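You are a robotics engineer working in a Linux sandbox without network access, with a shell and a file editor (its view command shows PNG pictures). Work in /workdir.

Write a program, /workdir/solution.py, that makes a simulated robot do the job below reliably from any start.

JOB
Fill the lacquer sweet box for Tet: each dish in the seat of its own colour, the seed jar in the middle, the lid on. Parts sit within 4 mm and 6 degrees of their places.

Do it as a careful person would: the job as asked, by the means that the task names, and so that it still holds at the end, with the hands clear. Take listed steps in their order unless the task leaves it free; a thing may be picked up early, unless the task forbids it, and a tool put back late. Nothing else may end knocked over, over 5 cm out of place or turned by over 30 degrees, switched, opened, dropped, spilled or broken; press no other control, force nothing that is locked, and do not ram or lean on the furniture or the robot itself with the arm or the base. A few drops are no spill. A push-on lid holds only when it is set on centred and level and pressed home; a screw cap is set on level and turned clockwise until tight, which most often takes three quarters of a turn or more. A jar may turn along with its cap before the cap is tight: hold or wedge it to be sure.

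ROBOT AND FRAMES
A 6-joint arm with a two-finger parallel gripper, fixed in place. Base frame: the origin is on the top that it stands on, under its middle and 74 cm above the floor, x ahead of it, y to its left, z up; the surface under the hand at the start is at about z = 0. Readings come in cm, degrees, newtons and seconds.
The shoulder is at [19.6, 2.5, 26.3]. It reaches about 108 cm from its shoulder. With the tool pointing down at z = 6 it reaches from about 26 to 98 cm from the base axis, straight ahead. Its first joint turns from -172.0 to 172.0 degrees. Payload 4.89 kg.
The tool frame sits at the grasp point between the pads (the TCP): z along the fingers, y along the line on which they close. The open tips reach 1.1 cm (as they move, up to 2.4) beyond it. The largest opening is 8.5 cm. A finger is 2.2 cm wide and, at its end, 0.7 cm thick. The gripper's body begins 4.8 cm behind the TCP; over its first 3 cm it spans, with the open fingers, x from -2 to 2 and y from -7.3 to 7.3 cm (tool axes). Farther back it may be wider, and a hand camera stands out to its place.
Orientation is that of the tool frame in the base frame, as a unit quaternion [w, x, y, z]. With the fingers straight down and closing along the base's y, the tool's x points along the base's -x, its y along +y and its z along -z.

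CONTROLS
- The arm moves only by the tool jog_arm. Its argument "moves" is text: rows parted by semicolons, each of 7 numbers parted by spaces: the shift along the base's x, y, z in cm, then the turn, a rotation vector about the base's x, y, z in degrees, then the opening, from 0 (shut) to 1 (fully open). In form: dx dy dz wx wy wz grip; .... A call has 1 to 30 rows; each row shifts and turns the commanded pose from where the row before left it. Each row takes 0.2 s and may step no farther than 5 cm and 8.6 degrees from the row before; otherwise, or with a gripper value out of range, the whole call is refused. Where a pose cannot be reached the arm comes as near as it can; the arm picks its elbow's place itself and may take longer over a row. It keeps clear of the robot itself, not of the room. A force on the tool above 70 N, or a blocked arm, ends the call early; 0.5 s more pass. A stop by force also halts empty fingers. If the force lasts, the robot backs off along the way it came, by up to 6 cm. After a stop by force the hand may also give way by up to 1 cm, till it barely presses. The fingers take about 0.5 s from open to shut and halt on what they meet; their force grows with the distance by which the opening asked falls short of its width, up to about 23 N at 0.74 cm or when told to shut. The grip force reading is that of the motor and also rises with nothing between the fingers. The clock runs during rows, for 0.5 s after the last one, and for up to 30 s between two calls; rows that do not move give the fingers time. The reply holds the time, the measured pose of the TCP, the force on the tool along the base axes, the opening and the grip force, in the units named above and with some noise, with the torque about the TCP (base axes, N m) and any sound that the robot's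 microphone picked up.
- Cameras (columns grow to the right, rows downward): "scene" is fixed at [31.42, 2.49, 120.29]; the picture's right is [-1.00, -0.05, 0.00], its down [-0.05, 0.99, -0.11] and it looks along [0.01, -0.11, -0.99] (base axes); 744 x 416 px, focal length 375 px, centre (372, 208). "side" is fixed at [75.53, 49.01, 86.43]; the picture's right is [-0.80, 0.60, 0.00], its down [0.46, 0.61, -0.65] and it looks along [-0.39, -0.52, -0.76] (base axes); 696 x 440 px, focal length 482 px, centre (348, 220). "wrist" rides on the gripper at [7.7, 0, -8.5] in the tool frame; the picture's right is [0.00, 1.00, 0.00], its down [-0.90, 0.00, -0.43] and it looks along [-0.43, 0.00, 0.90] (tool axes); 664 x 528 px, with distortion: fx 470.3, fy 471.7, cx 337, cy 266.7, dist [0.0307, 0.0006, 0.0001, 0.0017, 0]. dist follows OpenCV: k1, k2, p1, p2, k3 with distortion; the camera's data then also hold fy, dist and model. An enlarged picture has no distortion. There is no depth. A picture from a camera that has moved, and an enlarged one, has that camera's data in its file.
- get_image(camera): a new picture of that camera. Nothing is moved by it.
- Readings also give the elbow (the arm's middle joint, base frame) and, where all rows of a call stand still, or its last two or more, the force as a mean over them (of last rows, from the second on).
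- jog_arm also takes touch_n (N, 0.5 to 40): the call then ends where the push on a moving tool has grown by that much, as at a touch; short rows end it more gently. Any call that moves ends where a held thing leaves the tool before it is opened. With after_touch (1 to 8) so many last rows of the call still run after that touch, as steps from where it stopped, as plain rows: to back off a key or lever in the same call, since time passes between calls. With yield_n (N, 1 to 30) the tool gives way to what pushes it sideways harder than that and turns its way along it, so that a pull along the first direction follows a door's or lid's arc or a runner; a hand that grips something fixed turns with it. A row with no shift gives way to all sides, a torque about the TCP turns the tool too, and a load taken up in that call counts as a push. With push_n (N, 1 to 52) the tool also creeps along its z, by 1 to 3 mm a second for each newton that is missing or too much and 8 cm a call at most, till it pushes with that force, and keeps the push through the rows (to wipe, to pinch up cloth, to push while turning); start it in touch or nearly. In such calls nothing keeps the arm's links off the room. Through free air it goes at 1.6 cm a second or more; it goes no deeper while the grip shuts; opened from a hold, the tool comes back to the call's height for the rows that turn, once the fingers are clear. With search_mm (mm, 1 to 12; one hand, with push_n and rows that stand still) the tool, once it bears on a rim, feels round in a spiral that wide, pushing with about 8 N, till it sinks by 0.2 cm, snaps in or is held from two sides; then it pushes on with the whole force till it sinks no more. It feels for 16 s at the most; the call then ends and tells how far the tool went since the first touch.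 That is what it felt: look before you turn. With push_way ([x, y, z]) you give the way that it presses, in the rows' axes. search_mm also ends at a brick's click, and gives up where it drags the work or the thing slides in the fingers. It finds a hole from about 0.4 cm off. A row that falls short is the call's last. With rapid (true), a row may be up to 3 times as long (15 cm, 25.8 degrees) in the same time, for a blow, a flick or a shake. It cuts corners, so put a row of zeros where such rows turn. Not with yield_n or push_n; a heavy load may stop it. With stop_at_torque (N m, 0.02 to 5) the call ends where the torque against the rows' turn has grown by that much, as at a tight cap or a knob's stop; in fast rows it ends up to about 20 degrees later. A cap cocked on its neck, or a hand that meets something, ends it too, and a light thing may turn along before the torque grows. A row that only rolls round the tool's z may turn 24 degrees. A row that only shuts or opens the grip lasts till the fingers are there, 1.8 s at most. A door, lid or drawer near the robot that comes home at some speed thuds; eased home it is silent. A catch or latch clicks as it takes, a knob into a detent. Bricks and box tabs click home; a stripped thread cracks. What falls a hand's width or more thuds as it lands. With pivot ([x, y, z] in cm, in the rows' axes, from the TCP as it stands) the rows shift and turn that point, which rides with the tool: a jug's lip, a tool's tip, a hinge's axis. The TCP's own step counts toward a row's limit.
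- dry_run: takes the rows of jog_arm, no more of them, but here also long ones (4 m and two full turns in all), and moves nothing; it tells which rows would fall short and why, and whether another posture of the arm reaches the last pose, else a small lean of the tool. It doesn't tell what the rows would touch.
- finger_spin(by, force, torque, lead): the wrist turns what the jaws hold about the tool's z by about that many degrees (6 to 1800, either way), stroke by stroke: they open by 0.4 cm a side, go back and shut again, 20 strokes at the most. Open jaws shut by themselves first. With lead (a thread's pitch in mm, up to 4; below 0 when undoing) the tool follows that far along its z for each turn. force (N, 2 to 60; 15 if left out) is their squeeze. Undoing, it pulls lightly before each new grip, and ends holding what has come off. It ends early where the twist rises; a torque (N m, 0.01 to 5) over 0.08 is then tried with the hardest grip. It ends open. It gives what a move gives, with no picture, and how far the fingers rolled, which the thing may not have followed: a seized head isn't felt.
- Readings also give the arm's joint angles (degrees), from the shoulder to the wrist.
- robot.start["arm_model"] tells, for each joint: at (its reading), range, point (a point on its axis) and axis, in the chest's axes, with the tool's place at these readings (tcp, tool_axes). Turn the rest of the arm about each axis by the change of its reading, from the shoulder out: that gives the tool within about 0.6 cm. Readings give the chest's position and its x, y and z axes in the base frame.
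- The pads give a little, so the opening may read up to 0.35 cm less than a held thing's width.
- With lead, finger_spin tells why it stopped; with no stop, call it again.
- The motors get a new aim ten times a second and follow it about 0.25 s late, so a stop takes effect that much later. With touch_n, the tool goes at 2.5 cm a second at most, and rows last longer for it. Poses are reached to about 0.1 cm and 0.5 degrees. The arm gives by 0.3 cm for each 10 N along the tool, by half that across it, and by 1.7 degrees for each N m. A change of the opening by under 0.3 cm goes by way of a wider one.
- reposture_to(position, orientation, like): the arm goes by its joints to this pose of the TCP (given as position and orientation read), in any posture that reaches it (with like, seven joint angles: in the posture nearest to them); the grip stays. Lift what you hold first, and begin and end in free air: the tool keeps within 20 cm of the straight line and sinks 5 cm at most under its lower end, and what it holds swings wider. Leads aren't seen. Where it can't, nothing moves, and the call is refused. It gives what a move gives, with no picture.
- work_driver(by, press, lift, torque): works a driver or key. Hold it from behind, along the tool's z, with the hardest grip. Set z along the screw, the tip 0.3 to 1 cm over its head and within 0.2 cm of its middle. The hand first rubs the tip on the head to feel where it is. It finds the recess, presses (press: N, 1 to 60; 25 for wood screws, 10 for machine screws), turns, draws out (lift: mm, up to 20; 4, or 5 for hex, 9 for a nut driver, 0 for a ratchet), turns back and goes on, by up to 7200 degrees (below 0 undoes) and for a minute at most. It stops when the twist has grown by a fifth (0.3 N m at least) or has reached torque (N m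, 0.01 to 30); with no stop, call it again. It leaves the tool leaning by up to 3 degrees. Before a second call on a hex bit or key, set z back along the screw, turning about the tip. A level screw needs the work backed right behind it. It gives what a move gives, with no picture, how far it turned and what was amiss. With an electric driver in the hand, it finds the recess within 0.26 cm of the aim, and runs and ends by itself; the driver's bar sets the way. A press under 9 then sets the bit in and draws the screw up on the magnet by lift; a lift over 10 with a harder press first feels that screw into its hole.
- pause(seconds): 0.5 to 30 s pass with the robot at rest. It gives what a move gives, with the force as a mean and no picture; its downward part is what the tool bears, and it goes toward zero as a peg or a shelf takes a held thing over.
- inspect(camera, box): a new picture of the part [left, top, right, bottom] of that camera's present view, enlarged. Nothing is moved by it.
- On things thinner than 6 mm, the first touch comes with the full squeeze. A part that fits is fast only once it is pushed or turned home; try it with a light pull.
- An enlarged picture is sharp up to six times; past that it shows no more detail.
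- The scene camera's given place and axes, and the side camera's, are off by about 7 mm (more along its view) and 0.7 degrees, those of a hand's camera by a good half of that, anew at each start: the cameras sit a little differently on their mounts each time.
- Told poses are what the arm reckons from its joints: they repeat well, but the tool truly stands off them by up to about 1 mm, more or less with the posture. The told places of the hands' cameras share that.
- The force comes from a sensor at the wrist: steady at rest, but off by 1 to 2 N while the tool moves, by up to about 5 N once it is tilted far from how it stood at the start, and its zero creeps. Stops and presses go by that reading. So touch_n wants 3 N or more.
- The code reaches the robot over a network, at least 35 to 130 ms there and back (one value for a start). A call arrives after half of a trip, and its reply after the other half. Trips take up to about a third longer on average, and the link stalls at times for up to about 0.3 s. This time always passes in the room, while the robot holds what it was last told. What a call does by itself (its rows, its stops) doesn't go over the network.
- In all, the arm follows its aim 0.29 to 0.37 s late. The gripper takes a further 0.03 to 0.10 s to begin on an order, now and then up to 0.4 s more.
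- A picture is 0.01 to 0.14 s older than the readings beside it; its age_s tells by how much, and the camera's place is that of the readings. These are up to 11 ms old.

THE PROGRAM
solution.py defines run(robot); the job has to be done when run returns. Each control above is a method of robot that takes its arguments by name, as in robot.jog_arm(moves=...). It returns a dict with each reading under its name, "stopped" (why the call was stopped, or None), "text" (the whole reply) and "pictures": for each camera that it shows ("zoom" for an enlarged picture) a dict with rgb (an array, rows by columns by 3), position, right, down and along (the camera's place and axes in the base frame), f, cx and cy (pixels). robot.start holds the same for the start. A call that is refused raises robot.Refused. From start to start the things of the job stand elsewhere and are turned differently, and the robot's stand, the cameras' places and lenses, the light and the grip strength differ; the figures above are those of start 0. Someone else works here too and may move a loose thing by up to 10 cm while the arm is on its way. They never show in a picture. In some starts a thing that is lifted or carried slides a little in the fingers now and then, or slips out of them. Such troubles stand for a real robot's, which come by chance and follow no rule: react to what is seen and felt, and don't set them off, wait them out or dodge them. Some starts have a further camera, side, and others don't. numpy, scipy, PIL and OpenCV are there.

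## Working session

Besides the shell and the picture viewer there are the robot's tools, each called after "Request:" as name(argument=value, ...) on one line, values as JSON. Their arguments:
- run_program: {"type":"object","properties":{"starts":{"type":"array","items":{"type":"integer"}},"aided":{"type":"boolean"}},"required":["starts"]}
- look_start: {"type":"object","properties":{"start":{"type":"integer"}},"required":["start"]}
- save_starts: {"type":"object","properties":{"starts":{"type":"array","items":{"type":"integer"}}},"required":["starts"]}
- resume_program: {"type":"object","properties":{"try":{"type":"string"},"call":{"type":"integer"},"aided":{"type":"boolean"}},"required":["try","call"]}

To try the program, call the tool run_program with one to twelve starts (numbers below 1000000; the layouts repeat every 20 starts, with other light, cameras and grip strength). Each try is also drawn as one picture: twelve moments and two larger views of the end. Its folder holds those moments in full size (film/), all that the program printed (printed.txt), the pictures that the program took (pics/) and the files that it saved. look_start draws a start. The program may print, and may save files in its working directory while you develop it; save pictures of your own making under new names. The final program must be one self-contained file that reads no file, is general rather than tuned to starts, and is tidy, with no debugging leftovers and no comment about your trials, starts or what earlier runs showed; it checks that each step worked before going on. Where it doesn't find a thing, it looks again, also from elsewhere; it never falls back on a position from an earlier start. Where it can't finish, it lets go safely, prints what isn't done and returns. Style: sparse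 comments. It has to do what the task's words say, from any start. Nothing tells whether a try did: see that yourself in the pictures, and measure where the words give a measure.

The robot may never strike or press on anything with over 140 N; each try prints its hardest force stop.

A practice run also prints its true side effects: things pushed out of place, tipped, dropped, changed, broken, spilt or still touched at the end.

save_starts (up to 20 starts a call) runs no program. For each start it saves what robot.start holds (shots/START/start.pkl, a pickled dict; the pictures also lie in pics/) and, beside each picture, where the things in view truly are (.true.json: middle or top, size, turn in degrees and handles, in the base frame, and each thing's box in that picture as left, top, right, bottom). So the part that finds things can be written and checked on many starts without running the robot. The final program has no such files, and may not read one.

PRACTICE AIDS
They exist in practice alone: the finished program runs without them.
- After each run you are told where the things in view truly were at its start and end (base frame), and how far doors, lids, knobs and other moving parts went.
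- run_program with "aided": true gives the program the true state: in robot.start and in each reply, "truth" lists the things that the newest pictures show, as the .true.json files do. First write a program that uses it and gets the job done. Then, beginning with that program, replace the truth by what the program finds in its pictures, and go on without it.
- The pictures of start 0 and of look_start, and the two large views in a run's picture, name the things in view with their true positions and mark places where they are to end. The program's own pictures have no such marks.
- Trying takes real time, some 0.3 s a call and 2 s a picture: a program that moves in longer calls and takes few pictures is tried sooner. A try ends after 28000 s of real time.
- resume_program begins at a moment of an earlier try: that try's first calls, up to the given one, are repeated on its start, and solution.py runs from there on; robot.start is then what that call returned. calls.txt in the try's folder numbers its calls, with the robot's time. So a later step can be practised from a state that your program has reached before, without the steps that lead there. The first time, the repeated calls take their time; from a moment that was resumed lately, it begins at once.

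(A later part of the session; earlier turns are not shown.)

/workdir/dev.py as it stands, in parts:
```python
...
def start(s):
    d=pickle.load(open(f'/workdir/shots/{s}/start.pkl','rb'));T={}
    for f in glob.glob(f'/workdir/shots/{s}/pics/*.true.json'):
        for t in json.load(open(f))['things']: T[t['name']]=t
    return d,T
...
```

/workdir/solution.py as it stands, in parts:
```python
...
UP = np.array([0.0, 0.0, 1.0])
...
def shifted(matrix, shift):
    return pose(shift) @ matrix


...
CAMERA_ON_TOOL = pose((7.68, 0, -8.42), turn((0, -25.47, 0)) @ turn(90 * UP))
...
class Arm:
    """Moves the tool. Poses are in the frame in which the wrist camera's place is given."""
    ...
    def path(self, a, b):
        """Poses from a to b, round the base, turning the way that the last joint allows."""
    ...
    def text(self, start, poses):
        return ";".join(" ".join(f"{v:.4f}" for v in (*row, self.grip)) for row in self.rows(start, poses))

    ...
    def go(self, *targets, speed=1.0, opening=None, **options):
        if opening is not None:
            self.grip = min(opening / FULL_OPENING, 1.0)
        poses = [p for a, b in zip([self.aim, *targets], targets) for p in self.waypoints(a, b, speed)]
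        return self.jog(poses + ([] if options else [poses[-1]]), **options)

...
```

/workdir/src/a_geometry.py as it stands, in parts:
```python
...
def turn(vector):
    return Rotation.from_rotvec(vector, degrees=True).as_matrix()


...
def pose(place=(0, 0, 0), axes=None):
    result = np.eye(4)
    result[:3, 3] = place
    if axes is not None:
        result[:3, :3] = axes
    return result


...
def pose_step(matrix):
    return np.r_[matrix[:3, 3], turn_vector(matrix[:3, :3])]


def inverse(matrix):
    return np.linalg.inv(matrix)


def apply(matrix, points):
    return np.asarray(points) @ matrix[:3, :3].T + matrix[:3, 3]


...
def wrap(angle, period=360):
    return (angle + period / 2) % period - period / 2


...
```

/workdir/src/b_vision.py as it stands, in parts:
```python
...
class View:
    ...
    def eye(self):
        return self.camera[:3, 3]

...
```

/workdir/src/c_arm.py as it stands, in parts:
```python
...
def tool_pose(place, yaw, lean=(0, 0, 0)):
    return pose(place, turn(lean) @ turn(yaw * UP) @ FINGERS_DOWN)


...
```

```bash
cd /workdir && cat exp1.py exp3.py devlog.py dev.py
```

```text
def calibrate(views, poses):
    points = BOX.middle[::4]
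    seen = [view.sees(apply(p, points)) for view, p in zip(views, poses)]
    def misses(v):
        box = upright(v[0], v[1], 0, v[2])
        return np.concatenate([(view.project(apply(box, points[s]), view.given @ step_pose(v[3:]))
                                - view.project(apply(p, points[s]))).ravel() / 5 for view, p, s in zip(views, poses, seen)] + [v[3:] * 0.3])
    r = least_squares(misses, [*poses[0][:2, 3], yaw_of(poses[0]), 0, 0, 0, 0, 0, 0])
    print('calib', r.x, np.sqrt(np.mean(r.fun**2))*5)
    return upright(*r.x[:2], 0, r.x[2]), step_pose(r.x[3:])

def run(robot):
    arm = Arm(robot)
    mount = [np.eye(4)]
    def look():
        v = View(robot.get_image(camera="wrist")["pictures"]["wrist"], mount[0], arm.opening)
        arm.register(v.hand)
        print('      err', pose_step(inverse(arm.aim) @ arm.pose), 'off', arm.offset)
        return v
    def tp(name):
        t = robot.truth[name]; c = t['centre']
        return upright(c[0], c[1], c[2] - t['size'][2] / 2, t['yaw'] - 90)
    def rep(tag, f, name=None):
        print(tag, 'sup %.2f seen %.2f' % (f.support, f.seen), pose_step(f.pose), robot.truth[name]['centre'] + [robot.truth[name]['yaw'] - 90, robot.truth[name]['tilt']] if name else '')
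    box = tp('lacquer sweet box')
    views, poses = [], []
    for roll, z in ((0, 20), (80, 15), (-80, 15)):
        yaw = arm.bearing(box[:3, 3]) + roll
        arm.go(tool_pose(lifted(box[:2, 3], z), yaw))
        v = look()
        f = fit([v], BOX, search(v, BOX, box[:2, 3], 5, 0, 1)[0][1] if not poses else poses[0], (.5, .5, .6, 1, 1, 2))
        rep('box', f)
        views.append(v); poses.append(f.pose)
    box, mount[0] = calibrate(views, poses)
    red = yaw_of(tp('lacquer sweet box'))
    red = yaw_of(box) + round(wrap(red - yaw_of(box)) / 60) * 60
    box = upright(*box[:3, 3], red)
    seats = dict(red=0, yellow=60, green=120, blue=180, pink=240, white=300)
    bodies = []
    jobs = [(c + ' sweet dish', DISH, upright(0, 0, FLOOR, a) @ pose((SEAT_RADIUS, 0, 0)), DISH_WIDTH, 1.5) for c, a in seats.items()]
    jobs += [('seed jar', JAR, pose((0, 0, FLOOR)), JAR_WIDTH, 1.5), ('lacquer lid', LID, pose((0, 0, FLOOR)), KNOB_WIDTH, 2.1)]
    for name, shape, seat, width, depth in jobs:
        print('==', name)
        robot.get_image(camera='scene')
        p = tp(name)
        def grasp(p, a):
            return p @ tool_pose((0, 0, shape.top - depth + tip_reach(width)), a)
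        opts = (90, -90) if shape is DISH else range(0, 360, 60)
        opts = sorted(opts, key=lambda a: abs(arm.roll(grasp(p, a))) + 1000 * (shape is DISH and abs(arm.roll(grasp(box @ seat, a))) > 160))
        a = opts[0]
        if shape is not DISH:
            seat = min((seat @ upright(0, 0, 0, k) for k in range(0, 360, 60)), key=lambda s: abs(arm.roll(grasp(box @ s, a))))
        g = grasp(p, a)
        hover = 12 if shape is not LID else 20
        arm.go(at_height(arm.aim, max(hover, 14)), at_height(g, max(hover, 14)), at_height(g, hover), opening=8.5)
        v = look()
        c = search(v, shape, p[:2, 3], 12, p[2, 3], 3)
        print([(round(s, 2), round(apart(m, p), 1)) for s, m in c])
        p0 = c[0][1]
        p0 = upright(*p0[:3, 3], yaw_of(p) + (wrap(yaw_of(p0) - yaw_of(p), shape.period) if shape.period else 0))
        f = fit([v], shape, p0, (.3, .3, .5, 4, 4, 3) if shape is DISH else (.3, .3, .5, .5, .5, 2 * (shape is LID))); rep('loose', f, name)
        p = f.pose
        g = grasp(p, a)
        arm.go(shifted(g, 3 * UP), opening=width + 1.3)
        v = look()
        f = fit([v], shape, p, (.2, .2, .2, 2, 2, 1) if shape is DISH else (.2, .2, .2, .5, .5, 1 * (shape is LID))); rep('near', f, name)
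        p = f.pose
        g = grasp(p, a)
        arm.go(g, touch_n=6)
        arm.set_opening(0)
        print('opening', arm.opening, arm.force)
        held = inverse(g) @ p
        carry = 8.0 if shape is not LID else 8.2
        arm.go(at_height(g, g[2, 3] - p[2, 3] + carry), speed=.5)
        print('opening', arm.opening, arm.force)
        spread = (.15, .5, .4, 5, 1.5, 1.5) if shape is DISH else (.3, .3, .3, 3, 3, 3 * (shape is LID))
        def in_hand(tag):
            v = look()
            f = fit([v], shape, held, spread, carriers=[v.hand])
            print(tag, 'sup %.2f seen %.2f' % (f.support, f.seen), pose_step(inverse(inverse(g) @ p) @ f.pose), 'world', pose_step(v.hand @ f.pose), robot.truth[name]['centre'], robot.truth[name]['yaw'] - 90, robot.truth[name]['tilt'])
            if shape is not LID:
                b = fit([v], BOX, box, (.2, .2, .1, .1, .1, .5), bodies + [placed(q, v.hand @ f.pose) for q in shape.body])
                print('    box sup %.2f seen %.2f' % (b.support, b.seen), pose_step(inverse(box) @ b.pose))
            return f.pose
        held = in_hand('lifted')
        goal = box @ seat
        arm.go(at_height(goal, carry) @ inverse(held), speed=.8)
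        held = in_hand('over')
        arm.go(at_height(goal, 3.6 if shape is not LID else 5.6) @ inverse(held), speed=.5)
        held = in_hand('low')
        print('miss', pose_step(inverse(goal) @ arm.pose @ held))
        arm.go(at_height(goal, 3.6 if shape is not LID else 5.6) @ inverse(held))
        arm.go(at_height(goal, 0.9) @ inverse(held), touch_n=4, speed=.2)
        print('down', pose_step(inverse(goal) @ arm.pose @ held), arm.force)
        in_hand('down')
        arm.set_opening(width + 1.0)
        arm.go(at_height(arm.aim, 14 if shape is not LID else 22), speed=.6)
        v = look()
        f = fit([v], shape, goal, (.3, .3, .3, 2, 2, 2 * (shape is not JAR))); rep('seated', f, name)
        print('    rel', pose_step(inverse(goal) @ f.pose))
        bodies += [placed(q, goal) for q in shape.body]

def run(robot):
    arm = Arm(robot)
    arm.go(tool_pose((45, -8, 30), -30), opening=5.4)
    r = robot.pause(seconds=.5)
    j = list(r["joint angles"]); print(j)
    like = [j[0], j[1] + 25, 0, j[3] - 35, j[4] + 120, -j[5], wrap(j[6] + 180)]
    for like in (like, [j[0], j[1] + 25, 0, j[3] - 35, -60, -j[5], wrap(j[6] + 180)]):
        try:
            r = robot.reposture_to(position=r["position"], orientation=r["orientation"], like=like)
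            print(r["text"]); break
        except robot.Refused as e:
            print('refused', e)
    arm.read(r); arm.aim = arm.pose.copy()
    robot.get_image(camera="side")
    for roll in (30, -30, 60, -60):
        print(roll, robot.dry_run(moves="0 0 0 0 0 %d .6" % roll)["text"])

class Logged:
    def __init__(self, robot):
        self._r, self.start, self.Refused, self.log = robot, robot.start, robot.Refused, [("start", {}, robot.start)]
        self.truth = {t["name"]: t for t in robot.start.get("truth", [])}
    def __getattr__(self, name):
        def call(**kw):
            r = getattr(self._r, name)(**kw)
            self.log.append((name, kw, r))
            self.truth.update({t["name"]: t for t in r.get("truth", [])})
            if name == "jog_arm":
                extra = [l for l in r["text"].split("\n") if l.split(":")[0] not in ("time","position","orientation","force","torque","opening","gripper_force","joint angles","elbow","chest position","chest axes","mean force","joints allow a turn about the tool's z of")]
                if extra: print("   [%d] t=%s" % (len(self.log)-1, r["time"]), r["position"], r["force"], r["opening"], " | ".join(e[:170] for e in extra))
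            return r
        return call

_run = run
def run(robot):
    import pickle, time
    np.set_printoptions(precision=2, suppress=True, linewidth=200)
    logged = Logged(robot)
    t0 = time.time()
    try:
        _run(logged)
    finally:
        print("real %.0f s cpu %.0f s" % (time.time() - t0, time.process_time()))
        pickle.dump(logged.log, open("log.pkl", "wb"))
import pickle, json, glob, time, sys
exec(''.join(open(f).read() for f in sorted(glob.glob('/workdir/src/[a-c]_*.py'))))
np.set_printoptions(precision=2,suppress=True,linewidth=200)
def truth_pose(t):
    c=t['centre'];z=c[2]-t['size'][2]/2
    return upright(c[0],c[1],z,t['yaw']-90)
def shape_of(n): return DISH if 'dish' in n else BOX if 'sweet box' in n else JAR if 'jar' in n else LID if 'lid' in n else None
def draw(im,view,shape,m,col=(255,255,0)):
    for a,b,f in zip(apply(m,shape.middle-shape.half*.6),apply(m,shape.middle+shape.half*.6),shape.face@m[:3,:3].T):
        if (view.eye-a)@f>0: cv2.line(im,*[tuple(np.round(view.project(q)*16).astype(int).tolist()) for q in (a,b)],col,1,cv2.LINE_AA,4)
def bgr(view): return np.ascontiguousarray(np.clip(view.rgb,0,255).astype(np.uint8)[:,:,::-1])
def start(s):
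    d=pickle.load(open(f'/workdir/shots/{s}/start.pkl','rb'));T={}
    for f in glob.glob(f'/workdir/shots/{s}/pics/*.true.json'):
        for t in json.load(open(f))['things']: T[t['name']]=t
    return d,T
def loadlog(path):
    log=pickle.load(open(glob.glob(f'/workdir/runs/{path}*/log.pkl')[0],'rb'));out=[];op=8.5;T={}
    for i,(n,kw,r) in enumerate(log):
        op=r.get('opening',op);T={**T,**{t['name']:t for t in r.get('truth',[])}}
        for cam,p in r.get('pictures',{}).items(): out.append(dict(i=i,cam=cam,pic=p,opening=op,truth=T,fresh=[t['name'] for t in r.get('truth',[])]))
    return log,out
def tile(ims,cols,path='/workdir/pics/t.png',sc=1):
    ims=[cv2.resize(im,None,fx=sc,fy=sc,interpolation=cv2.INTER_AREA) if sc!=1 else im for im in ims]
    h=max(i.shape[0] for i in ims);w=max(i.shape[1] for i in ims)
    ims=[np.pad(i,((0,h-i.shape[0]),(0,w-i.shape[1]),(0,0))) for i in ims]
    while len(ims)%cols: ims.append(ims[0]*0)
    cv2.imwrite(path,np.vstack([np.hstack(ims[i:i+cols]) for i in range(0,len(ims),cols)]))
def label(im,t): cv2.putText(im,str(t),(4,16),0,.55,(0,255,255),1,cv2.LINE_AA);return im
```

```bash
cd /workdir && python3 -c "
import pickle,pprint
d=pickle.load(open('shots/0/start.pkl','rb'))
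pprint.pprint(d['arm_model']); print(d['text']); print(d.keys())
"; cat runs/006*/printed.txt; cat runs/005*/printed.txt | head -80
```

```text
{'at': [-79.32, 13.86, 0.0, 103.56, 117.44, 90.04, -79.34],
 'axis': [[0.0, 0.0, 1.0],
          [0.9827, 0.1853, 0.0],
          [0.0, 0.0, 0.0],
          [0.9827, 0.1853, 0.0],
          [-0.9827, -0.1853, 0.0],
          [-0.1853, 0.9827, -0.0003],
          [-0.0007, -0.0004, -1.0]],
 'point': [[6.0, 0.0, 0.0],
           [19.56, 2.56, 0.0],
           [19.56, 2.56, 0.0],
           [8.58, -9.88, 41.27],
           [15.02, -44.07, 23.21],
           [27.5, -41.72, 23.21],
           [29.35, -51.55, 13.22]],
 'range': [[-170.0, 170.0],
           [-95.0, 112.0],
           [0.0, 0.0],
           [2.0, 164.0],
           [-66.0, 273.0],
           [-170.0, 170.0],
           [-175.0, 175.0]],
 'slides': [False, False, False, False, False, False, False],
 'tcp': [29.34, -51.55, -0.99],
 'tool_axes': [[-1.0, -0.0003, 0.0007],
               [-0.0003, 1.0, -0.0004],
               [-0.0007, -0.0004, -1.0]]}
time: 0.0
position: [29.33, -51.56, 25.3]
orientation: [0.0, 0.0, 1.0, 0.0]
force: [0.0, 0.0, 0.0]
torque: [0.0, 0.0, 0.0]
opening: 8.53
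gripper_force: 0.1
joint angles: [-79.3, 13.9, 0.0, 103.6, 117.4, 90.0, -79.3]
elbow: [8.6, -9.89, 67.6]
chest position: [0.03, 0.01, 26.3]
chest axes: [[1.0, 0.0, 0.0], [0.0, 1.0, 0.0], [0.0, 0.0, 1.0]]
dict_keys(['stopped', 'text', 'time', 'position', 'orientation', 'force', 'torque', 'opening', 'gripper_force', 'joint angles', 'elbow', 'chest position', 'chest axes', 'pictures', 'arm_model'])
[-31.3, -12.5, 0.0, 122.8, 110.0, 90.1, -1.4]
time: 6.0
position: [44.97, -8.02, 30.01]
orientation: [-0.002, 0.257, 0.966, 0.0]
force: [-0.1, -0.7, -0.3]
torque: [0.11, -0.01, 0.0]
opening: 5.4
gripper_force: 0.0
joint angles: [-31.3, -12.5, 0.0, 122.8, 110.0, 90.1, -1.4]
elbow: [-1.51, 5.42, 67.8]
chest position: [0.03, 0.01, 26.3]
chest axes: [[1.0, 0.0, 0.0], [0.0, 1.0, 0.0], [0.0, 0.0, 1.0]]
30 every row is in reach
-30 every row is in reach
60 every row is in reach
-60 every row is in reach
y -14
  yaw -150 roll -91  P  L  L  L  ok
  yaw -120 roll -61  P  L  L  L  ok
  yaw -90 roll -31  P  L  L  L  ok
  yaw -60 roll -1  P  L  L  L  ok
  yaw -30 roll 29  P  L  L  L  ok
  yaw 0 roll 59  P  L  L  L  ok
  yaw 30 roll 89  P  L  L  L  ok
  yaw 60 roll 119  P  L  L  L  ok
  yaw 90 roll 149  P  L  L  L  ok
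  yaw 120 roll 175  P  P  P  P  P  P  ok
y -8
  yaw -150 roll -103  P  P  P  P  L  L  L 
  yaw -120 roll -73  P  P  P  P  L  L  L 
  yaw -90 roll -43  P  P  P  P  L  L  L 
  yaw -60 roll -13  L  L  P  P  L  L  L 
  yaw -30 roll 17  P  P  P  P  L  L  L 
  yaw 0 roll 47  P  P  P  P  L  L  L 
  yaw 30 roll 77  P  P  P  P  L  L  L 
  yaw 60 roll 107  P  P  P  P  L  L  L 
  yaw 90 roll 137  P  P  P  P  L  L  L 
  yaw 120 roll 167  P  P  P  P  L  L  L 
y -3
  yaw -150 roll -113  P  P  P  P  P  L  L 
  yaw -120 roll -83  P  P  P  P  P  L  L 
  yaw -90 roll -53  P  P  P  P  P  L  L 
  yaw -60 roll -23  P  P  P  P  P  L  L 
  yaw -30 roll 7  P  P  P  P  P  L  L 
  yaw 0 roll 37  P  P  P  P  P  L  L 
  yaw 30 roll 67  P  P  P  P  P  L  L 
  yaw 60 roll 97  P  P  P  P  P  L  L 
  yaw 90 roll 127  P  P  P  P  P  L  L 
  yaw 120 roll 157  P  P  P  P  P  L  L 
would fall short: row 4, 5 (row 4: the arm would meet the robot's body; short by 3.0 cm and 4.0 degrees; another posture of the arm reaches the last pose)
(26.75, -8) -90  ok L  P  P  P  P  P 
would fall short: row 4, 5 (row 4: the arm would meet the robot's body; short by 3.0 cm and 4.0 degrees; another posture of the arm reaches the last pose)
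(26.75, -8) 90  P  P  P  P  P  L  ok
would fall short: row 4, 5 (row 4: the arm would meet the robot's body; short by 3.9 cm and 3.0 degrees; another posture of the arm reaches the last pose)
(26.75, -3) -90  L  P  P  P  P  P  P 
would fall short: row 4, 5 (row 4: the arm would meet the robot's body; short by 3.9 cm and 3.0 degrees; another posture of the arm reaches the last pose)
(26.75, -3) 90  P  P  P  P  P  P  L 
```

View /workdir/start0/pics/000_scene.png

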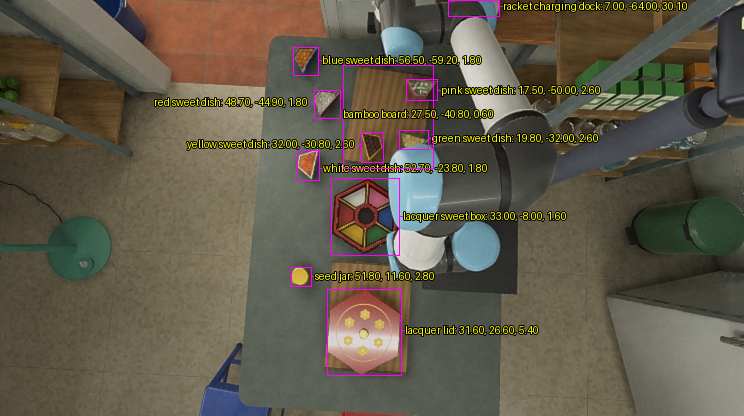

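View /workdir/start0/pics/000_side.png

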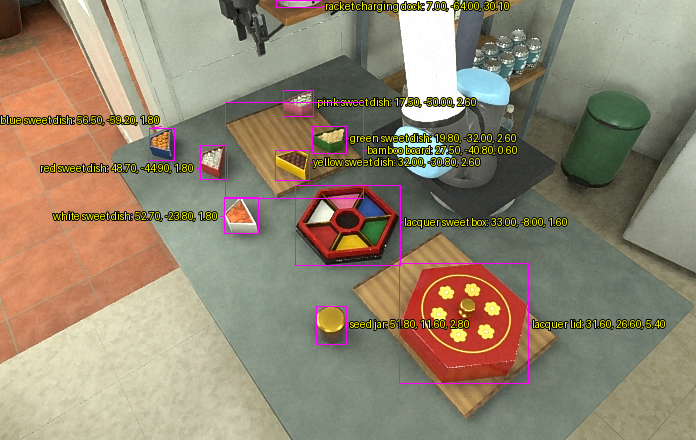

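```bash
cd /workdir && cat > ik.py <<'EOF'
from dev import *
d,T=start(0)
M=d['arm_model']; chest=np.array(d['chest position'])
def fk(j,all=False):
    m=np.eye(4);pts=[]
    for q,at,ax,p in zip(j,M['at'],M['axis'],M['point']):
        pts.append(apply(m,np.array(p))+chest)
        m=m@pose(p)@pose(axes=turn(np.array(ax)*(q-at)))@pose(-np.array(p))
    t=pose(chest)@m@pose(M['tcp'],Rotation.from_matrix(np.array(M['tool_axes']).T).as_matrix())
    return (t,np.array(pts)) if all else t
def iks(t,n=200):
    rng=np.random.default_rng(0);R=np.array(M['range']);out=[]
    for k in range(n):
        j0=rng.uniform(R[:,0],R[:,1]+1e-9)
        r=least_squares(lambda j:pose_step(inverse(t)@fk(j))*[1,1,1,.3,.3,.3],j0,max_nfev=60)
        if r.cost<1e-3:
            j=r.x.copy();j[2]=0
            j=(j-R[:,0]+0)%360+R[:,0]
            if not any(np.abs(wrap(j-o)).max()<1 for o in out): out.append(j)
    return out,R
if __name__=='__main__':
    print(fk([-31.3,-12.5,0,122.8,110,90.1,-1.4]))
    for p in ((45,-8,30),(26.75,-8,5.7),(26.75,-3,5.7),(33,-8,20)):
        s,R=iks(tool_pose(p,-30),60)
        print(p)
        for j in s: print('  ',j,((j>=R[:,0]-1e-6)&(j<=R[:,1]+1e-6)).all(), fk(j,True)[1][3:6].round(0).tolist())
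EOF
python3 ik.py
```

```text
[[-0.87  0.5  -0.01 44.96]
 [ 0.5   0.87  0.   -8.02]
 [ 0.01 -0.   -1.   29.94]
 [ 0.    0.    0.    1.  ]]
(45, -8, 30)
   [-31.31 101.73   0.   237.08 -21.19  90.    -1.31] False [[42.0, -21.0, 18.0], [30.0, -14.0, 54.0], [36.0, -3.0, 54.0]]
   [ 188.06  -14.41    0.    264.61  250.21   90.   -141.94] False [[17.0, 1.0, 67.0], [53.0, 6.0, 54.0], [55.0, -7.0, 54.0]]
   [188.05  12.66   0.   237.07  69.73 -90.    38.05] False [[-3.0, -2.0, 68.0], [33.0, 3.0, 54.0], [35.0, -9.0, 54.0]]
   [-31.31 -12.67   0.   122.91 110.26  90.    -1.31] True [[-2.0, 5.0, 68.0], [30.0, -14.0, 54.0], [36.0, -3.0, 54.0]]
   [-31.29 104.68   0.   264.62 189.31 -90.   178.7 ] False [[42.0, -21.0, 16.0], [47.0, -24.0, 54.0], [54.0, -13.0, 54.0]]
   [188.05 258.26   0.   122.92 201.17 -90.    38.05] False [[47.0, 5.0, 18.0], [33.0, 3.0, 54.0], [35.0, -9.0, 54.0]]
   [-31.29  14.4    0.    95.37 289.77 -90.   178.7 ] False [[15.0, -5.0, 67.0], [47.0, -24.0, 54.0], [54.0, -13.0, 54.0]]
   [ 188.06  255.3     0.     95.38   -9.32   90.   -141.94] False [[47.0, 5.0, 16.0], [53.0, 6.0, 54.0], [55.0, -7.0, 54.0]]
(26.75, -8, 5.7)
   [-164.07  233.29    0.    168.97  222.25  -90.01   45.93] False [[39.0, 9.0, 1.0], [14.0, 1.0, 30.0], [17.0, -11.0, 30.0]]
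   [-164.04  -18.87    0.    219.74  200.88   90.   -134.05] False [[19.0, 3.0, 67.0], [33.0, 7.0, 30.0], [36.0, -5.0, 30.0]]
   [-58.25   3.24   0.   168.97 172.21  90.   -28.26] False [[8.0, -2.0, 69.0], [11.0, -6.0, 30.0], [21.0, 0.0, 30.0]]
   [-164.07   -3.26    0.    191.02    7.77  -90.     45.93] False [[9.0, -0.0, 69.0], [14.0, 1.0, 30.0], [17.0, -11.0, 30.0]]
   [-58.23  18.86   0.   140.23 -20.91 -90.   151.77] True [[14.0, -11.0, 67.0], [21.0, -23.0, 30.0], [32.0, -17.0, 30.0]]
   [-58.23 146.31   0.   219.76 186.07 -90.   151.77] False [[19.0, -20.0, -9.0], [21.0, -23.0, 30.0], [32.0, -17.0, 30.0]]
   [-164.04  213.67    0.    140.25   -6.08   90.   -134.05] False [[29.0, 6.0, -9.0], [33.0, 7.0, 30.0], [36.0, -5.0, 30.0]]
   [-58.25 126.69   0.   191.02 -42.29  89.99 -28.26] False [[25.0, -29.0, 1.0], [11.0, -6.0, 30.0], [21.0, 0.0, 30.0]]
(26.75, -3, 5.7)
   [-148.51   -1.6     0.    188.78    7.17  -90.01   61.49] False [[7.0, 0.0, 69.0], [12.0, 3.0, 30.0], [18.0, -8.0, 30.0]]
   [-148.48  -17.65    0.    217.32  199.68   90.   -118.48] False [[17.0, 6.0, 67.0], [29.0, 13.0, 30.0], [35.0, 2.0, 30.0]]
   [-48.08 117.14   0.   188.77 -54.08  90.   -18.08] False [[32.0, -28.0, 7.0], [11.0, -4.0, 30.0], [20.0, 4.0, 30.0]]
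   [-48.08   1.57   0.   171.22 172.79  90.   -18.08] False [[7.0, -0.0, 69.0], [11.0, -4.0, 30.0], [20.0, 4.0, 30.0]]
   [-48.05  17.64   0.   142.65 -19.7  -90.   161.95] True [[15.0, -9.0, 67.0], [24.0, -19.0, 30.0], [33.0, -10.0, 30.0]]
   [-48.05 146.63   0.   217.34 183.96 -90.   161.95] False [[22.0, -17.0, -9.0], [24.0, -19.0, 30.0], [33.0, -10.0, 30.0]]
   [-148.51  242.83    0.    171.22  234.05  -90.     61.49] False [[39.0, 19.0, 7.0], [12.0, 3.0, 30.0], [18.0, -8.0, 30.0]]
   [-148.48  213.36    0.    142.67   -3.96   90.   -118.48] False [[26.0, 12.0, -9.0], [29.0, 13.0, 30.0], [35.0, 2.0, 30.0]]
(33, -8, 20)
   [-45.   105.25   0.   212.65 -42.1   90.   -15.  ] False [[36.0, -28.0, 15.0], [17.0, -10.0, 44.0], [26.0, -1.0, 44.0]]
   [-168.1    -5.5     0.    236.96  231.48   90.   -138.11] False [[10.0, 0.0, 69.0], [40.0, 6.0, 44.0], [43.0, -6.0, 44.0]]
   [-168.12   26.34    0.    212.64   58.98  -90.     41.87] False [[-12.0, -5.0, 64.0], [21.0, 2.0, 44.0], [23.0, -10.0, 44.0]]
   [-45.   -26.35   0.   147.34 121.    90.   -15.  ] True [[-7.0, 14.0, 64.0], [17.0, -10.0, 44.0], [26.0, -1.0, 44.0]]
   [-44.98   5.49   0.   123.01 -51.5  -90.   165.02] True [[9.0, -2.0, 69.0], [31.0, -24.0, 44.0], [40.0, -15.0, 44.0]]
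   [-168.12  254.74    0.    147.34  222.08  -90.     41.87] False [[46.0, 8.0, 15.0], [21.0, 2.0, 44.0], [23.0, -10.0, 44.0]]
   [-168.1   240.01    0.    123.02    3.04   90.   -138.11] False [[42.0, 7.0, 5.0], [40.0, 6.0, 44.0], [43.0, -6.0, 44.0]]
   [-44.98 119.97   0.   236.98 176.96 -90.   165.02] False [[33.0, -26.0, 5.0], [31.0, -24.0, 44.0], [40.0, -15.0, 44.0]]
```

```bash
cd /workdir && cat > t2.py <<'EOF'
from dev import *
for s in range(20):
    d,T=start(s)
    b=T.get('lacquer sweet box')
    print(s,'cams',list(d['pictures']), 'tcp',d['position'],'axis',d['arm_model']['point'][0], 'chest', d['chest position'])
    print('    ',' | '.join('%s %.0f,%.0f,%.1f y%d t%d'%(n.split()[0] if 'lacquer' not in n else n.split()[-1],*t['centre'],t['yaw']-90,t['tilt']) for n,t in T.items()))
EOF
python3 t2.py; cat exp2.py
```

```text
0 cams ['scene', 'wrist', 'side'] tcp [29.33, -51.56, 25.3] axis [6.0, 0.0, 0.0] chest [0.03, 0.01, 26.3]
     box 33,-8,1.6 y0 t0 | blue 56,-59,1.8 y-206 t0 | red 49,-45,1.8 y-217 t0 | white 53,-24,1.8 y-188 t0 | green 20,-32,2.6 y-104 t0 | pink 18,-50,2.6 y-92 t0 | yellow 32,-31,2.6 y18 t0 | seed 52,12,2.8 y6 t0 | lid 32,27,5.4 y-1 t0 | racket 7,-64,30.1 y-270 t0 | bamboo 28,-41,0.6 y-5 t0
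1 cams ['scene', 'wrist', 'side'] tcp [49.58, 14.09, 27.5] axis [6.0, 0.0, 0.0] chest [-0.0, 0.01, 26.31]
     box 33,-8,1.6 y0 t0 | blue 52,-49,1.8 y78 t0 | red 52,-39,1.8 y88 t0 | white 55,-23,1.8 y20 t0 | green 21,-53,2.6 y-219 t0 | pink 18,-40,2.6 y-253 t0 | yellow 28,-33,2.6 y-182 t0 | seed 48,-1,2.8 y-82 t0 | lid 31,27,5.4 y-7 t0 | bamboo 30,24,0.6 y-7 t0
2 cams ['scene', 'wrist', 'side'] tcp [48.72, -16.07, 27.99] axis [6.0, 0.0, 0.0] chest [0.0, 0.01, 26.3]
     box 35,-8,1.6 y-79 t0 | blue 34,-51,2.6 y4 t0 | red 46,-36,1.8 y-8 t0 | white 32,-30,2.6 y4 t0 | green 24,-53,2.6 y62 t0 | pink 25,-41,2.6 y4 t0 | yellow 18,-31,2.6 y79 t0 | seed 48,12,2.8 y-252 t0 | lid 27,27,5.4 y0 t0 | bamboo 24,-41,0.6 y4 t0
3 cams ['scene', 'wrist', 'side'] tcp [30.61, -54.17, 28.08] axis [6.0, 0.0, 0.0] chest [-0.01, 0.01, 26.31]
     box 32,-47,1.6 y-1 t0 | blue 50,-87,1.8 y-146 t0 | red 37,-83,2.6 y-181 t0 | white 37,-73,2.6 y-1 t0 | green 26,-71,2.6 y-247 t1 | pink 24,-91,2.6 y-164 t0 | yellow 52,-60,1.8 y-51 t0 | seed 50,-48,2.8 y-79 t0 | lid 33,-18,5.4 y-91 t0 | bamboo 28,-83,0.6 y-1 t0
4 cams ['scene', 'wrist', 'side'] tcp [43.24, 7.96, 33.38] axis [6.0, 0.0, 0.0] chest [0.01, 0.0, 26.29]
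     box 33,-8,1.6 y0 t0 | blue 50,-32,1.8 y-95 t0 | red 49,-42,1.8 y12 t0 | white 22,-30,2.6 y-96 t0 | green 23,-51,2.6 y32 t0 | pink 34,-39,2.6 y-261 t0 | yellow 31,-29,2.6 y-182 t0 | seed 18,20,3.6 y48 t0 | lid 39,28,5.4 y-100 t0 | bamboo 27,25,0.6 y-12 t0
5 cams ['scene', 'wrist', 'side'] tcp [49.39, -16.46, 29.06] axis [6.0, 0.0, 0.0] chest [-0.01, -0.0, 26.3]
     box 45,2,1.6 y-255 t0 | blue 44,-35,2.3 y-145 t11 | red 56,-23,1.8 y10 t0 | white 18,-26,2.6 y46 t0 | green 29,-45,2.6 y-257 t0 | pink 29,-32,2.6 y15 t0 | yellow 36,-22,2.6 y42 t0 | seed 51,23,2.8 y27 t0 | lid 32,37,5.4 y0 t0 | bamboo 28,-32,0.6 y15 t0
6 cams ['scene', 'wrist', 'side'] tcp [56.07, -6.98, 28.54] axis [6.0, 0.0, 0.0] chest [-0.01, 0.02, 26.32]
     box 32,-20,1.6 y5 t0 | blue 34,-64,2.6 y-86 t0 | red 37,-52,2.6 y-172 t0 | white 18,-48,2.6 y5 t0 | green 19,-61,2.6 y76 t0 | pink 29,-53,2.6 y8 t0 | yellow 51,-48,1.8 y-126 t0 | seed 53,-4,2.8 y38 t0 | lid 34,20,5.4 y14 t0
7 cams ['scene', 'wrist', 'side'] tcp [55.42, -0.35, 30.76] axis [6.0, 0.0, 0.0] chest [-0.0, -0.01, 26.3]
     box 32,-9,1.6 y-3 t0 | blue 52,-40,1.8 y-112 t0 | red 48,-52,2.1 y-103 t7 | white 44,-27,2.6 y-76 t10 | green 28,-52,2.6 y-237 t0 | pink 32,-40,2.6 y0 t0 | yellow 22,-32,2.6 y-251 t0 | seed 60,3,2.8 y20 t0 | lid 29,27,5.4 y-4 t0
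8 cams ['scene', 'wrist', 'side'] tcp [33.26, -44.05, 34.97] axis [6.0, 0.0, 0.0] chest [-0.01, 0.02, 26.3]
     box 41,-8,1.6 y-260 t0 | blue 50,-51,1.8 y-128 t0 | red 36,-32,2.6 y-86 t0 | white 52,-36,1.8 y27 t0 | green 26,-50,2.6 y-189 t0 | pink 28,-40,2.6 y-9 t0 | yellow 19,-33,2.6 y-199 t0 | seed 47,13,2.8 y58 t0 | lid 29,27,5.4 y-4 t0 | racket 7,-64,30.1 y-270 t0 | bamboo 28,-40,0.6 y-9 t0 | mosquito 7,-64,50.9 y90 t0
9 cams ['scene', 'wrist', 'side'] tcp [38.28, 44.15, 27.42] axis [6.0, 0.0, 0.0] chest [-0.01, -0.01, 26.32]
     box 28,17,1.6 y44 t0 | blue 60,-5,2.6 y62 t0 | red 64,6,1.8 y39 t0 | white 56,19,1.8 y-194 t0 | green 80,-3,1.8 y-107 t0 | pink 52,-18,2.6 y-36 t0 | yellow 39,-9,2.6 y-169 t0 | seed 39,44,2.8 y-83 t0 | lid 4,42,5.4 y45 t0 | bamboo 5,38,0.6 y45 t0
10 cams ['scene', 'wrist', 'side'] tcp [40.87, -19.41, 28.03] axis [6.0, 0.0, 0.0] chest [-0.02, 0.02, 26.29]
     box 33,-3,1.6 y0 t0 | blue 51,-31,1.8 y-104 t0 | red 29,-41,2.6 y-125 t0 | white 37,-30,2.6 y-13 t0 | green 46,-46,1.8 y-221 t0 | pink 17,-42,2.6 y9 t0 | yellow 22,-27,2.6 y42 t0 | seed 49,3,2.8 y82 t0 | lid 34,32,5.4 y-82 t0 | bamboo 27,-36,0.6 y-9 t0
11 cams ['scene', 'wrist', 'side'] tcp [42.07, -31.73, 26.02] axis [6.0, 0.0, 0.0] chest [0.0, 0.01, 26.3]
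     box 36,-8,1.6 y-87 t0 | blue 26,-53,2.6 y49 t0 | red 38,-43,2.6 y-186 t0 | white 50,-47,1.8 y-15 t0 | green 52,-33,1.8 y-176 t0 | pink 20,-32,2.6 y-248 t0 | yellow 30,-32,2.6 y-186 t0 | seed 50,18,2.8 y-260 t0 | lid 32,26,5.4 y-3 t0 | bamboo 29,-42,0.6 y-6 t0
12 cams ['scene', 'wrist', 'side'] tcp [40.78, -21.02, 27.66] axis [6.0, 0.0, 0.0] chest [-0.0, -0.0, 26.29]
     box 33,-8,1.6 y0 t0 | blue 57,-49,1.8 y-269 t0 | red 40,-40,2.6 y-180 t0 | white 38,-30,2.6 y-92 t0 | green 52,-26,1.8 y-224 t0 | pink 26,-42,2.6 y-192 t0 | yellow 25,-29,2.6 y-264 t0 | seed 55,1,2.8 y-134 t0 | lid 30,26,5.4 y1 t0 | bamboo 31,-40,0.6 y0 t0
13 cams ['scene', 'wrist', 'side'] tcp [60.49, 19.98, 29.56] axis [6.0, 0.0, 0.0] chest [0.0, 0.0, 26.31]
     box 40,-8,1.6 y0 t0 | blue 40,-50,2.6 y0 t0 | red 40,-40,2.6 y-180 t0 | white 57,-18,1.8 y-98 t0 | green 52,-44,1.8 y-42 t0 | pink 25,-48,2.6 y-240 t0 | yellow 26,-28,2.6 y-11 t0 | seed 56,1,2.8 y-240 t0 | lid 33,27,5.4 y-1 t0 | bamboo 32,24,0.6 y-1 t0
14 cams ['scene', 'wrist', 'side'] tcp [75.85, 6.53, 15.57] axis [6.0, 0.0, 0.0] chest [0.0, 0.0, 26.3]
     box 33,-47,1.6 y0 t0 | blue 40,-94,2.6 y16 t0 | red 31,-83,2.6 y-270 t0 | white 57,-58,1.8 y-249 t0 | green 30,-92,2.6 y-182 t0 | pink 20,-87,2.6 y10 t0 | yellow 22,-74,2.6 y82 t0 | seed 49,-40,2.8 y54 t0 | lid 35,-12,5.4 y-174 t0
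15 cams ['scene', 'wrist', 'side'] tcp [40.0, -23.22, 26.4] axis [6.0, 0.0, 0.0] chest [0.0, 0.01, 26.31]
     box 32,-14,1.6 y3 t0 | blue 20,-39,2.6 y-133 t0 | red 32,-53,2.6 y-268 t0 | white 45,-35,2.2 y-131 t10 | green 48,-46,1.8 y-182 t0 | pink 19,-50,2.6 y-67 t0 | yellow 30,-36,2.6 y-182 t0 | seed 52,-21,2.8 y-119 t0 | lid 34,23,5.4 y31 t0 | bamboo 29,-46,0.6 y-2 t0
16 cams ['scene', 'wrist', 'side'] tcp [48.93, 9.6, 32.59] axis [6.0, 0.0, 0.0] chest [0.0, -0.01, 26.28]
     box 33,-8,1.6 y0 t0 | blue 53,-55,1.8 y-80 t0 | red 40,-40,2.6 y-180 t0 | white 23,-33,2.6 y-14 t0 | green 29,-48,2.6 y-170 t0 | pink 50,-39,1.8 y-53 t0 | yellow 49,-25,1.9 y-258 t3 | seed 49,-2,2.8 y-161 t0 | lid 32,26,5.4 y1 t0 | bamboo 31,22,0.6 y1 t0
17 cams ['scene', 'wrist', 'side'] tcp [56.82, -1.88, 29.75] axis [6.0, 0.0, 0.0] chest [0.01, -0.02, 26.29]
     box 33,-7,1.6 y-3 t0 | blue 22,-53,2.6 y-91 t0 | red 25,-45,2.6 y73 t0 | white 38,-30,2.6 y-2 t0 | green 20,-33,2.6 y65 t0 | pink 51,-34,1.8 y-214 t0 | yellow 40,-52,2.6 y-10 t0 | seed 54,-2,2.8 y-199 t0 | lid 32,27,5.4 y0 t0
18 cams ['scene', 'wrist', 'side'] tcp [45.83, -30.55, 28.31] axis [6.0, 0.0, 0.0] chest [-0.01, 0.01, 26.31]
     box 39,-10,1.6 y-95 t0 | blue 27,-28,2.6 y-267 t0 | red 32,-38,2.6 y12 t0 | white 21,-43,2.6 y-32 t0 | green 33,-61,1.8 y-86 t0 | pink 50,-49,1.8 y-145 t0 | yellow 51,-37,1.8 y-243 t0 | seed 58,3,2.8 y-69 t0 | lid 30,26,5.4 y-3 t0 | bamboo 31,-40,0.6 y0 t0
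19 cams ['scene', 'wrist', 'side'] tcp [17.21, -43.96, 34.97] axis [6.0, 0.0, 0.0] chest [-0.02, -0.01, 26.31]
     box 34,-9,1.6 y5 t0 | blue 35,-52,2.6 y-88 t0 | red 37,-40,2.6 y-177 t0 | white 49,-29,1.8 y0 t0 | green 23,-49,2.6 y-266 t0 | pink 55,-51,1.8 y-81 t0 | yellow 27,-39,2.6 y-187 t0 | seed 53,13,2.8 y-232 t0 | lid 32,27,5.4 y0 t0 | racket 7,-64,30.1 y-270 t0 | mosquito 7,-64,50.9 y90 t0 | bamboo 28,-41,0.6 y3 t0

def run(robot):
    arm = Arm(robot)
    arm.go(tool_pose((45, -8, 20), -30), opening=5.4)
    def test(target):
        top = at_height(tool_pose((45,-8,20),arm.bearing(np.array([45,-8,20.]))+arm.roll(target)),20)
        poses = [arm.path(arm.aim, top)(s) for s in (.5, 1)] + [arm.path(top, shifted(target, 6*UP))(s) for s in (.5,1)] + [target]
        return robot.dry_run(moves=arm.text(arm.aim, poses))["text"]
    for y in (-14, -8, -3):
        print('y', y)
        for yaw in (-150, -120, -90, -60, -30, 0, 30, 60, 90, 120):
            out = ''
            for x in (26, 27, 28, 29, 30, 31, 32):
                t = tool_pose((x, y, 5.7), yaw)
                r = test(t)
                out += ' ok' if 'every' in r else ' P ' if 'another posture' in r else ' L ' if 'it does with' in r else ' - '
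                if 'every' in r: break
            print('  yaw', yaw, 'roll %.0f' % arm.roll(t), out, flush=True)
    for c in ((26.75, -8), (26.75, -3)):
        for yaw in (-90, 90):
            out = ''
            for lean in (-30, -20, -10, 0, 10, 20, 30):
                t = tool_pose((*c, 5.7), yaw) @ pose(axes=turn((0, -lean, 0)))
                r = test(t)
                out += ' ok' if 'every' in r else ' P ' if 'another posture' in r else ' L ' if 'it does with' in r else ' - '
                if lean == 0: print(r)
            print(c, yaw, out)
```

```bash
cd /workdir && cat > exp4.py <<'EOF'

def run(robot):
    arm = Arm(robot)
    arm.go(tool_pose((45, -8, 20), -30), opening=5.4)
    def test(target):
        top = shifted(target, (10, 0, 8))
        poses = [arm.path(arm.aim, top)(s) for s in (.5, 1)] + [shifted(target, 6*UP), target]
        return robot.dry_run(moves=arm.text(arm.aim, poses))["text"]
    for c in ((26.75, -8), (26.75, -3), (26.75, 0), (25, 0), (25, -3)):
        for yaw in (-90, 90):
            out = ''; last = ''
            for lean in (20, 25, 30, 35, 40, 45, 50, 55, 60):
                t = tool_pose((*c, 5.2), yaw) @ pose(axes=turn((0, lean, 0)))
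                r = test(t)
                out += ' ok' if 'every' in r else ' P ' if 'another posture' in r else ' L ' if 'it does with' in r else ' - '
                if 'every' not in r: last = r
            print(c, yaw, 'wrist', (t[:3,3]-24.2*t[:3,2]).round(1), 'cam', (t@CAMERA_ON_TOOL)[:3,3].round(1), out, last, flush=True)
EOF
cat src/[a-c]_*.py exp4.py > solution.py
```

```text
(no output)
```

Request:
run_program(starts=[0], aided=true)

```text
start 0: the program ran to its end; ended at 15 s after 91 calls; force stops 0; side effects: none; picture: runs/007_start0/film.png
truly, at the start (base frame, cm): lacquer sweet box middle [33.0, -8.0, 1.6], turned 90.0 degrees; blue sweet dish middle [56.5, -59.2, 1.8], turned -116.0 degrees; red sweet dish middle [48.7, -44.9, 1.8], turned -127.0 degrees; white sweet dish middle [52.7, -23.8, 1.8], turned -98.0 degrees; green sweet dish middle [19.8, -32.0, 2.6], turned -14.0 degrees; pink sweet dish middle [17.5, -50.0, 2.6], turned -2.0 degrees; yellow sweet dish middle [32.0, -30.8, 2.6], turned 108.0 degrees; seed jar middle [51.8, 11.6, 2.8], turned 96.0 degrees; lacquer lid middle [31.6, 26.6, 5.4], turned 89.0 degrees; racket charging dock middle [7.0, -64.0, 30.1], turned -180.0 degrees; bamboo board middle [27.5, -40.8, 0.6], turned 85.0 degrees
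truly, at the end (base frame, cm): lacquer sweet box middle [33.0, -8.0, 1.6], turned 90.0 degrees; blue sweet dish middle [56.5, -59.2, 1.8], turned -116.0 degrees; red sweet dish middle [48.7, -44.9, 1.8], turned -127.0 degrees; white sweet dish middle [52.7, -23.8, 1.8], turned -98.0 degrees; green sweet dish middle [19.8, -32.0, 2.6], turned -14.0 degrees; pink sweet dish middle [17.5, -50.0, 2.6], turned -2.0 degrees; yellow sweet dish middle [32.0, -30.8, 2.6], turned 108.0 degrees; seed jar middle [51.8, 11.6, 2.8], turned 96.0 degrees; lacquer lid middle [31.6, 26.6, 5.4], turned 89.0 degrees; bamboo board middle [30.4, 23.1, 0.6], turned 89.0 degrees; bamboo board middle [27.5, -40.8, 0.6], turned 85.0 degrees
.1]  P  P  P  P  P  P  P  L  L  would fall short: row 3, 4 (row 3: the arm would meet the robot's body; short by 4.7 cm and 0.0 degrees; no clear posture reaches the last pose from here; it does with the tool turned by [0.0, -7.0, 13.0] degrees about the base axes)
(26.75, -3) -90 wrist [ 26.8 -24.   17.3] cam [26.8 -6.5 16.1]  P  L  L  ok ok ok ok ok ok would fall short: row 4 (row 4: the arm would meet the robot's body; short by 3.1 cm and 0.0 degrees; no clear posture reaches the last pose from here; it does with the tool turned by [0.0, 13.0, 8.0] degrees about the base axes)
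(26.75, -3) 90 wrist [26.8 18.  17.3] cam [26.8  0.5 16.1]  P  P  P  P  P  L  L  L  P  would fall short: row 4 (row 4: the arm would meet the robot's body; short by 4.3 cm and 0.0 degrees; another posture of the arm reaches the last pose)
(26.75, 0) -90 wrist [ 26.8 -21.   17.3] cam [26.8 -3.5 16.1]  P  P  L  L  L  ok ok ok ok would fall short: row 4 (row 4: the arm would meet the robot's body; short by 1.5 cm and 0.0 degrees; no clear posture reaches the last pose from here; it does with the tool turned by [0.0, 11.0, 10.0] degrees about the base axes)
(26.75, 0) 90 wrist [26.8 21.  17.3] cam [26.8  3.5 16.1]  P  P  P  P  L  L  ok ok ok would fall short: row 3, 4 (row 3: the arm would meet the robot's body; short by 1.0 cm and 0.0 degrees; no clear posture reaches the last pose from here; it does with the tool turned by [0.0, -11.0, 11.0] degrees about the base axes)
(25, 0) -90 wrist [ 25.  -21.   17.3] cam [25.  -3.5 16.1]  P  P  P  L  L  L  P  P  ok would fall short: row 3 (row 3: the arm would meet the robot's body; short by 1.0 cm and 0.0 degrees; another posture of the arm reaches the last pose)
(25, 0) 90 wrist [25.  21.  17.3] cam [25.   3.5 16.1]  P  P  P  P  P  L  L  P  ok would fall short: row 4 (row 4: the arm would meet the robot's body; short by 5.3 cm and 0.0 degrees; another posture of the arm reaches the last pose)
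(25, -3) -90 wrist [ 25.  -24.   17.3] cam [25.  -6.5 16.1]  P  P  L  L  P  P  ok ok ok would fall short: row 3 (row 3: the arm would meet the robot's body; short by 0.6 cm and 0.0 degrees; another posture of the arm reaches the last pose)
(25, -3) 90 wrist [25.  18.  17.3] cam [25.   0.5 16.1]  P  P  P  P  P  P  P  L  L  would fall short: row 3, 4 (row 3: the arm would meet the robot's body; short by 2.1 cm and 0.0 degrees; no clear posture reaches the last pose from here; it does with the tool turned by [-15.0, 0.0, 0.0] degrees about the base axes)
```

```bash
cd /workdir && cut -c1-130 runs/007*/printed.txt; grep -c . runs/007*/calls.txt; tail -3 runs/007*/calls.txt | cut -c1-200
```

```text
(26.75, -8) -90 wrist [ 26.8 -29.   17.3] cam [ 26.8 -11.5  16.1]  L  ok ok ok ok ok ok ok ok would fall short: row 4 (row 4: the 
(26.75, -8) 90 wrist [26.8 13.  17.3] cam [26.8 -4.5 16.1]  P  P  P  P  P  P  P  L  L  would fall short: row 3, 4 (row 3: the arm 
(26.75, -3) -90 wrist [ 26.8 -24.   17.3] cam [26.8 -6.5 16.1]  P  L  L  ok ok ok ok ok ok would fall short: row 4 (row 4: the arm
(26.75, -3) 90 wrist [26.8 18.  17.3] cam [26.8  0.5 16.1]  P  P  P  P  P  L  L  L  P  would fall short: row 4 (row 4: the arm wou
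(26.75, 0) -90 wrist [ 26.8 -21.   17.3] cam [26.8 -3.5 16.1]  P  P  L  L  L  ok ok ok ok would fall short: row 4 (row 4: the arm 
(26.75, 0) 90 wrist [26.8 21.  17.3] cam [26.8  3.5 16.1]  P  P  P  P  L  L  ok ok ok would fall short: row 3, 4 (row 3: the arm w
(25, 0) -90 wrist [ 25.  -21.   17.3] cam [25.  -3.5 16.1]  P  P  P  L  L  L  P  P  ok would fall short: row 3 (row 3: the arm wou
(25, 0) 90 wrist [25.  21.  17.3] cam [25.   3.5 16.1]  P  P  P  P  P  L  L  P  ok would fall short: row 4 (row 4: the arm would m
(25, -3) -90 wrist [ 25.  -24.   17.3] cam [25.  -6.5 16.1]  P  P  L  L  P  P  ok ok ok would fall short: row 3 (row 3: the arm wo
(25, -3) 90 wrist [25.  18.  17.3] cam [25.   0.5 16.1]  P  P  P  P  P  P  P  L  L  would fall short: row 3, 4 (row 3: the arm wou
91
89 14.6 s dry_run
90 14.8 s dry_run
91 14.9 s dry_run
```

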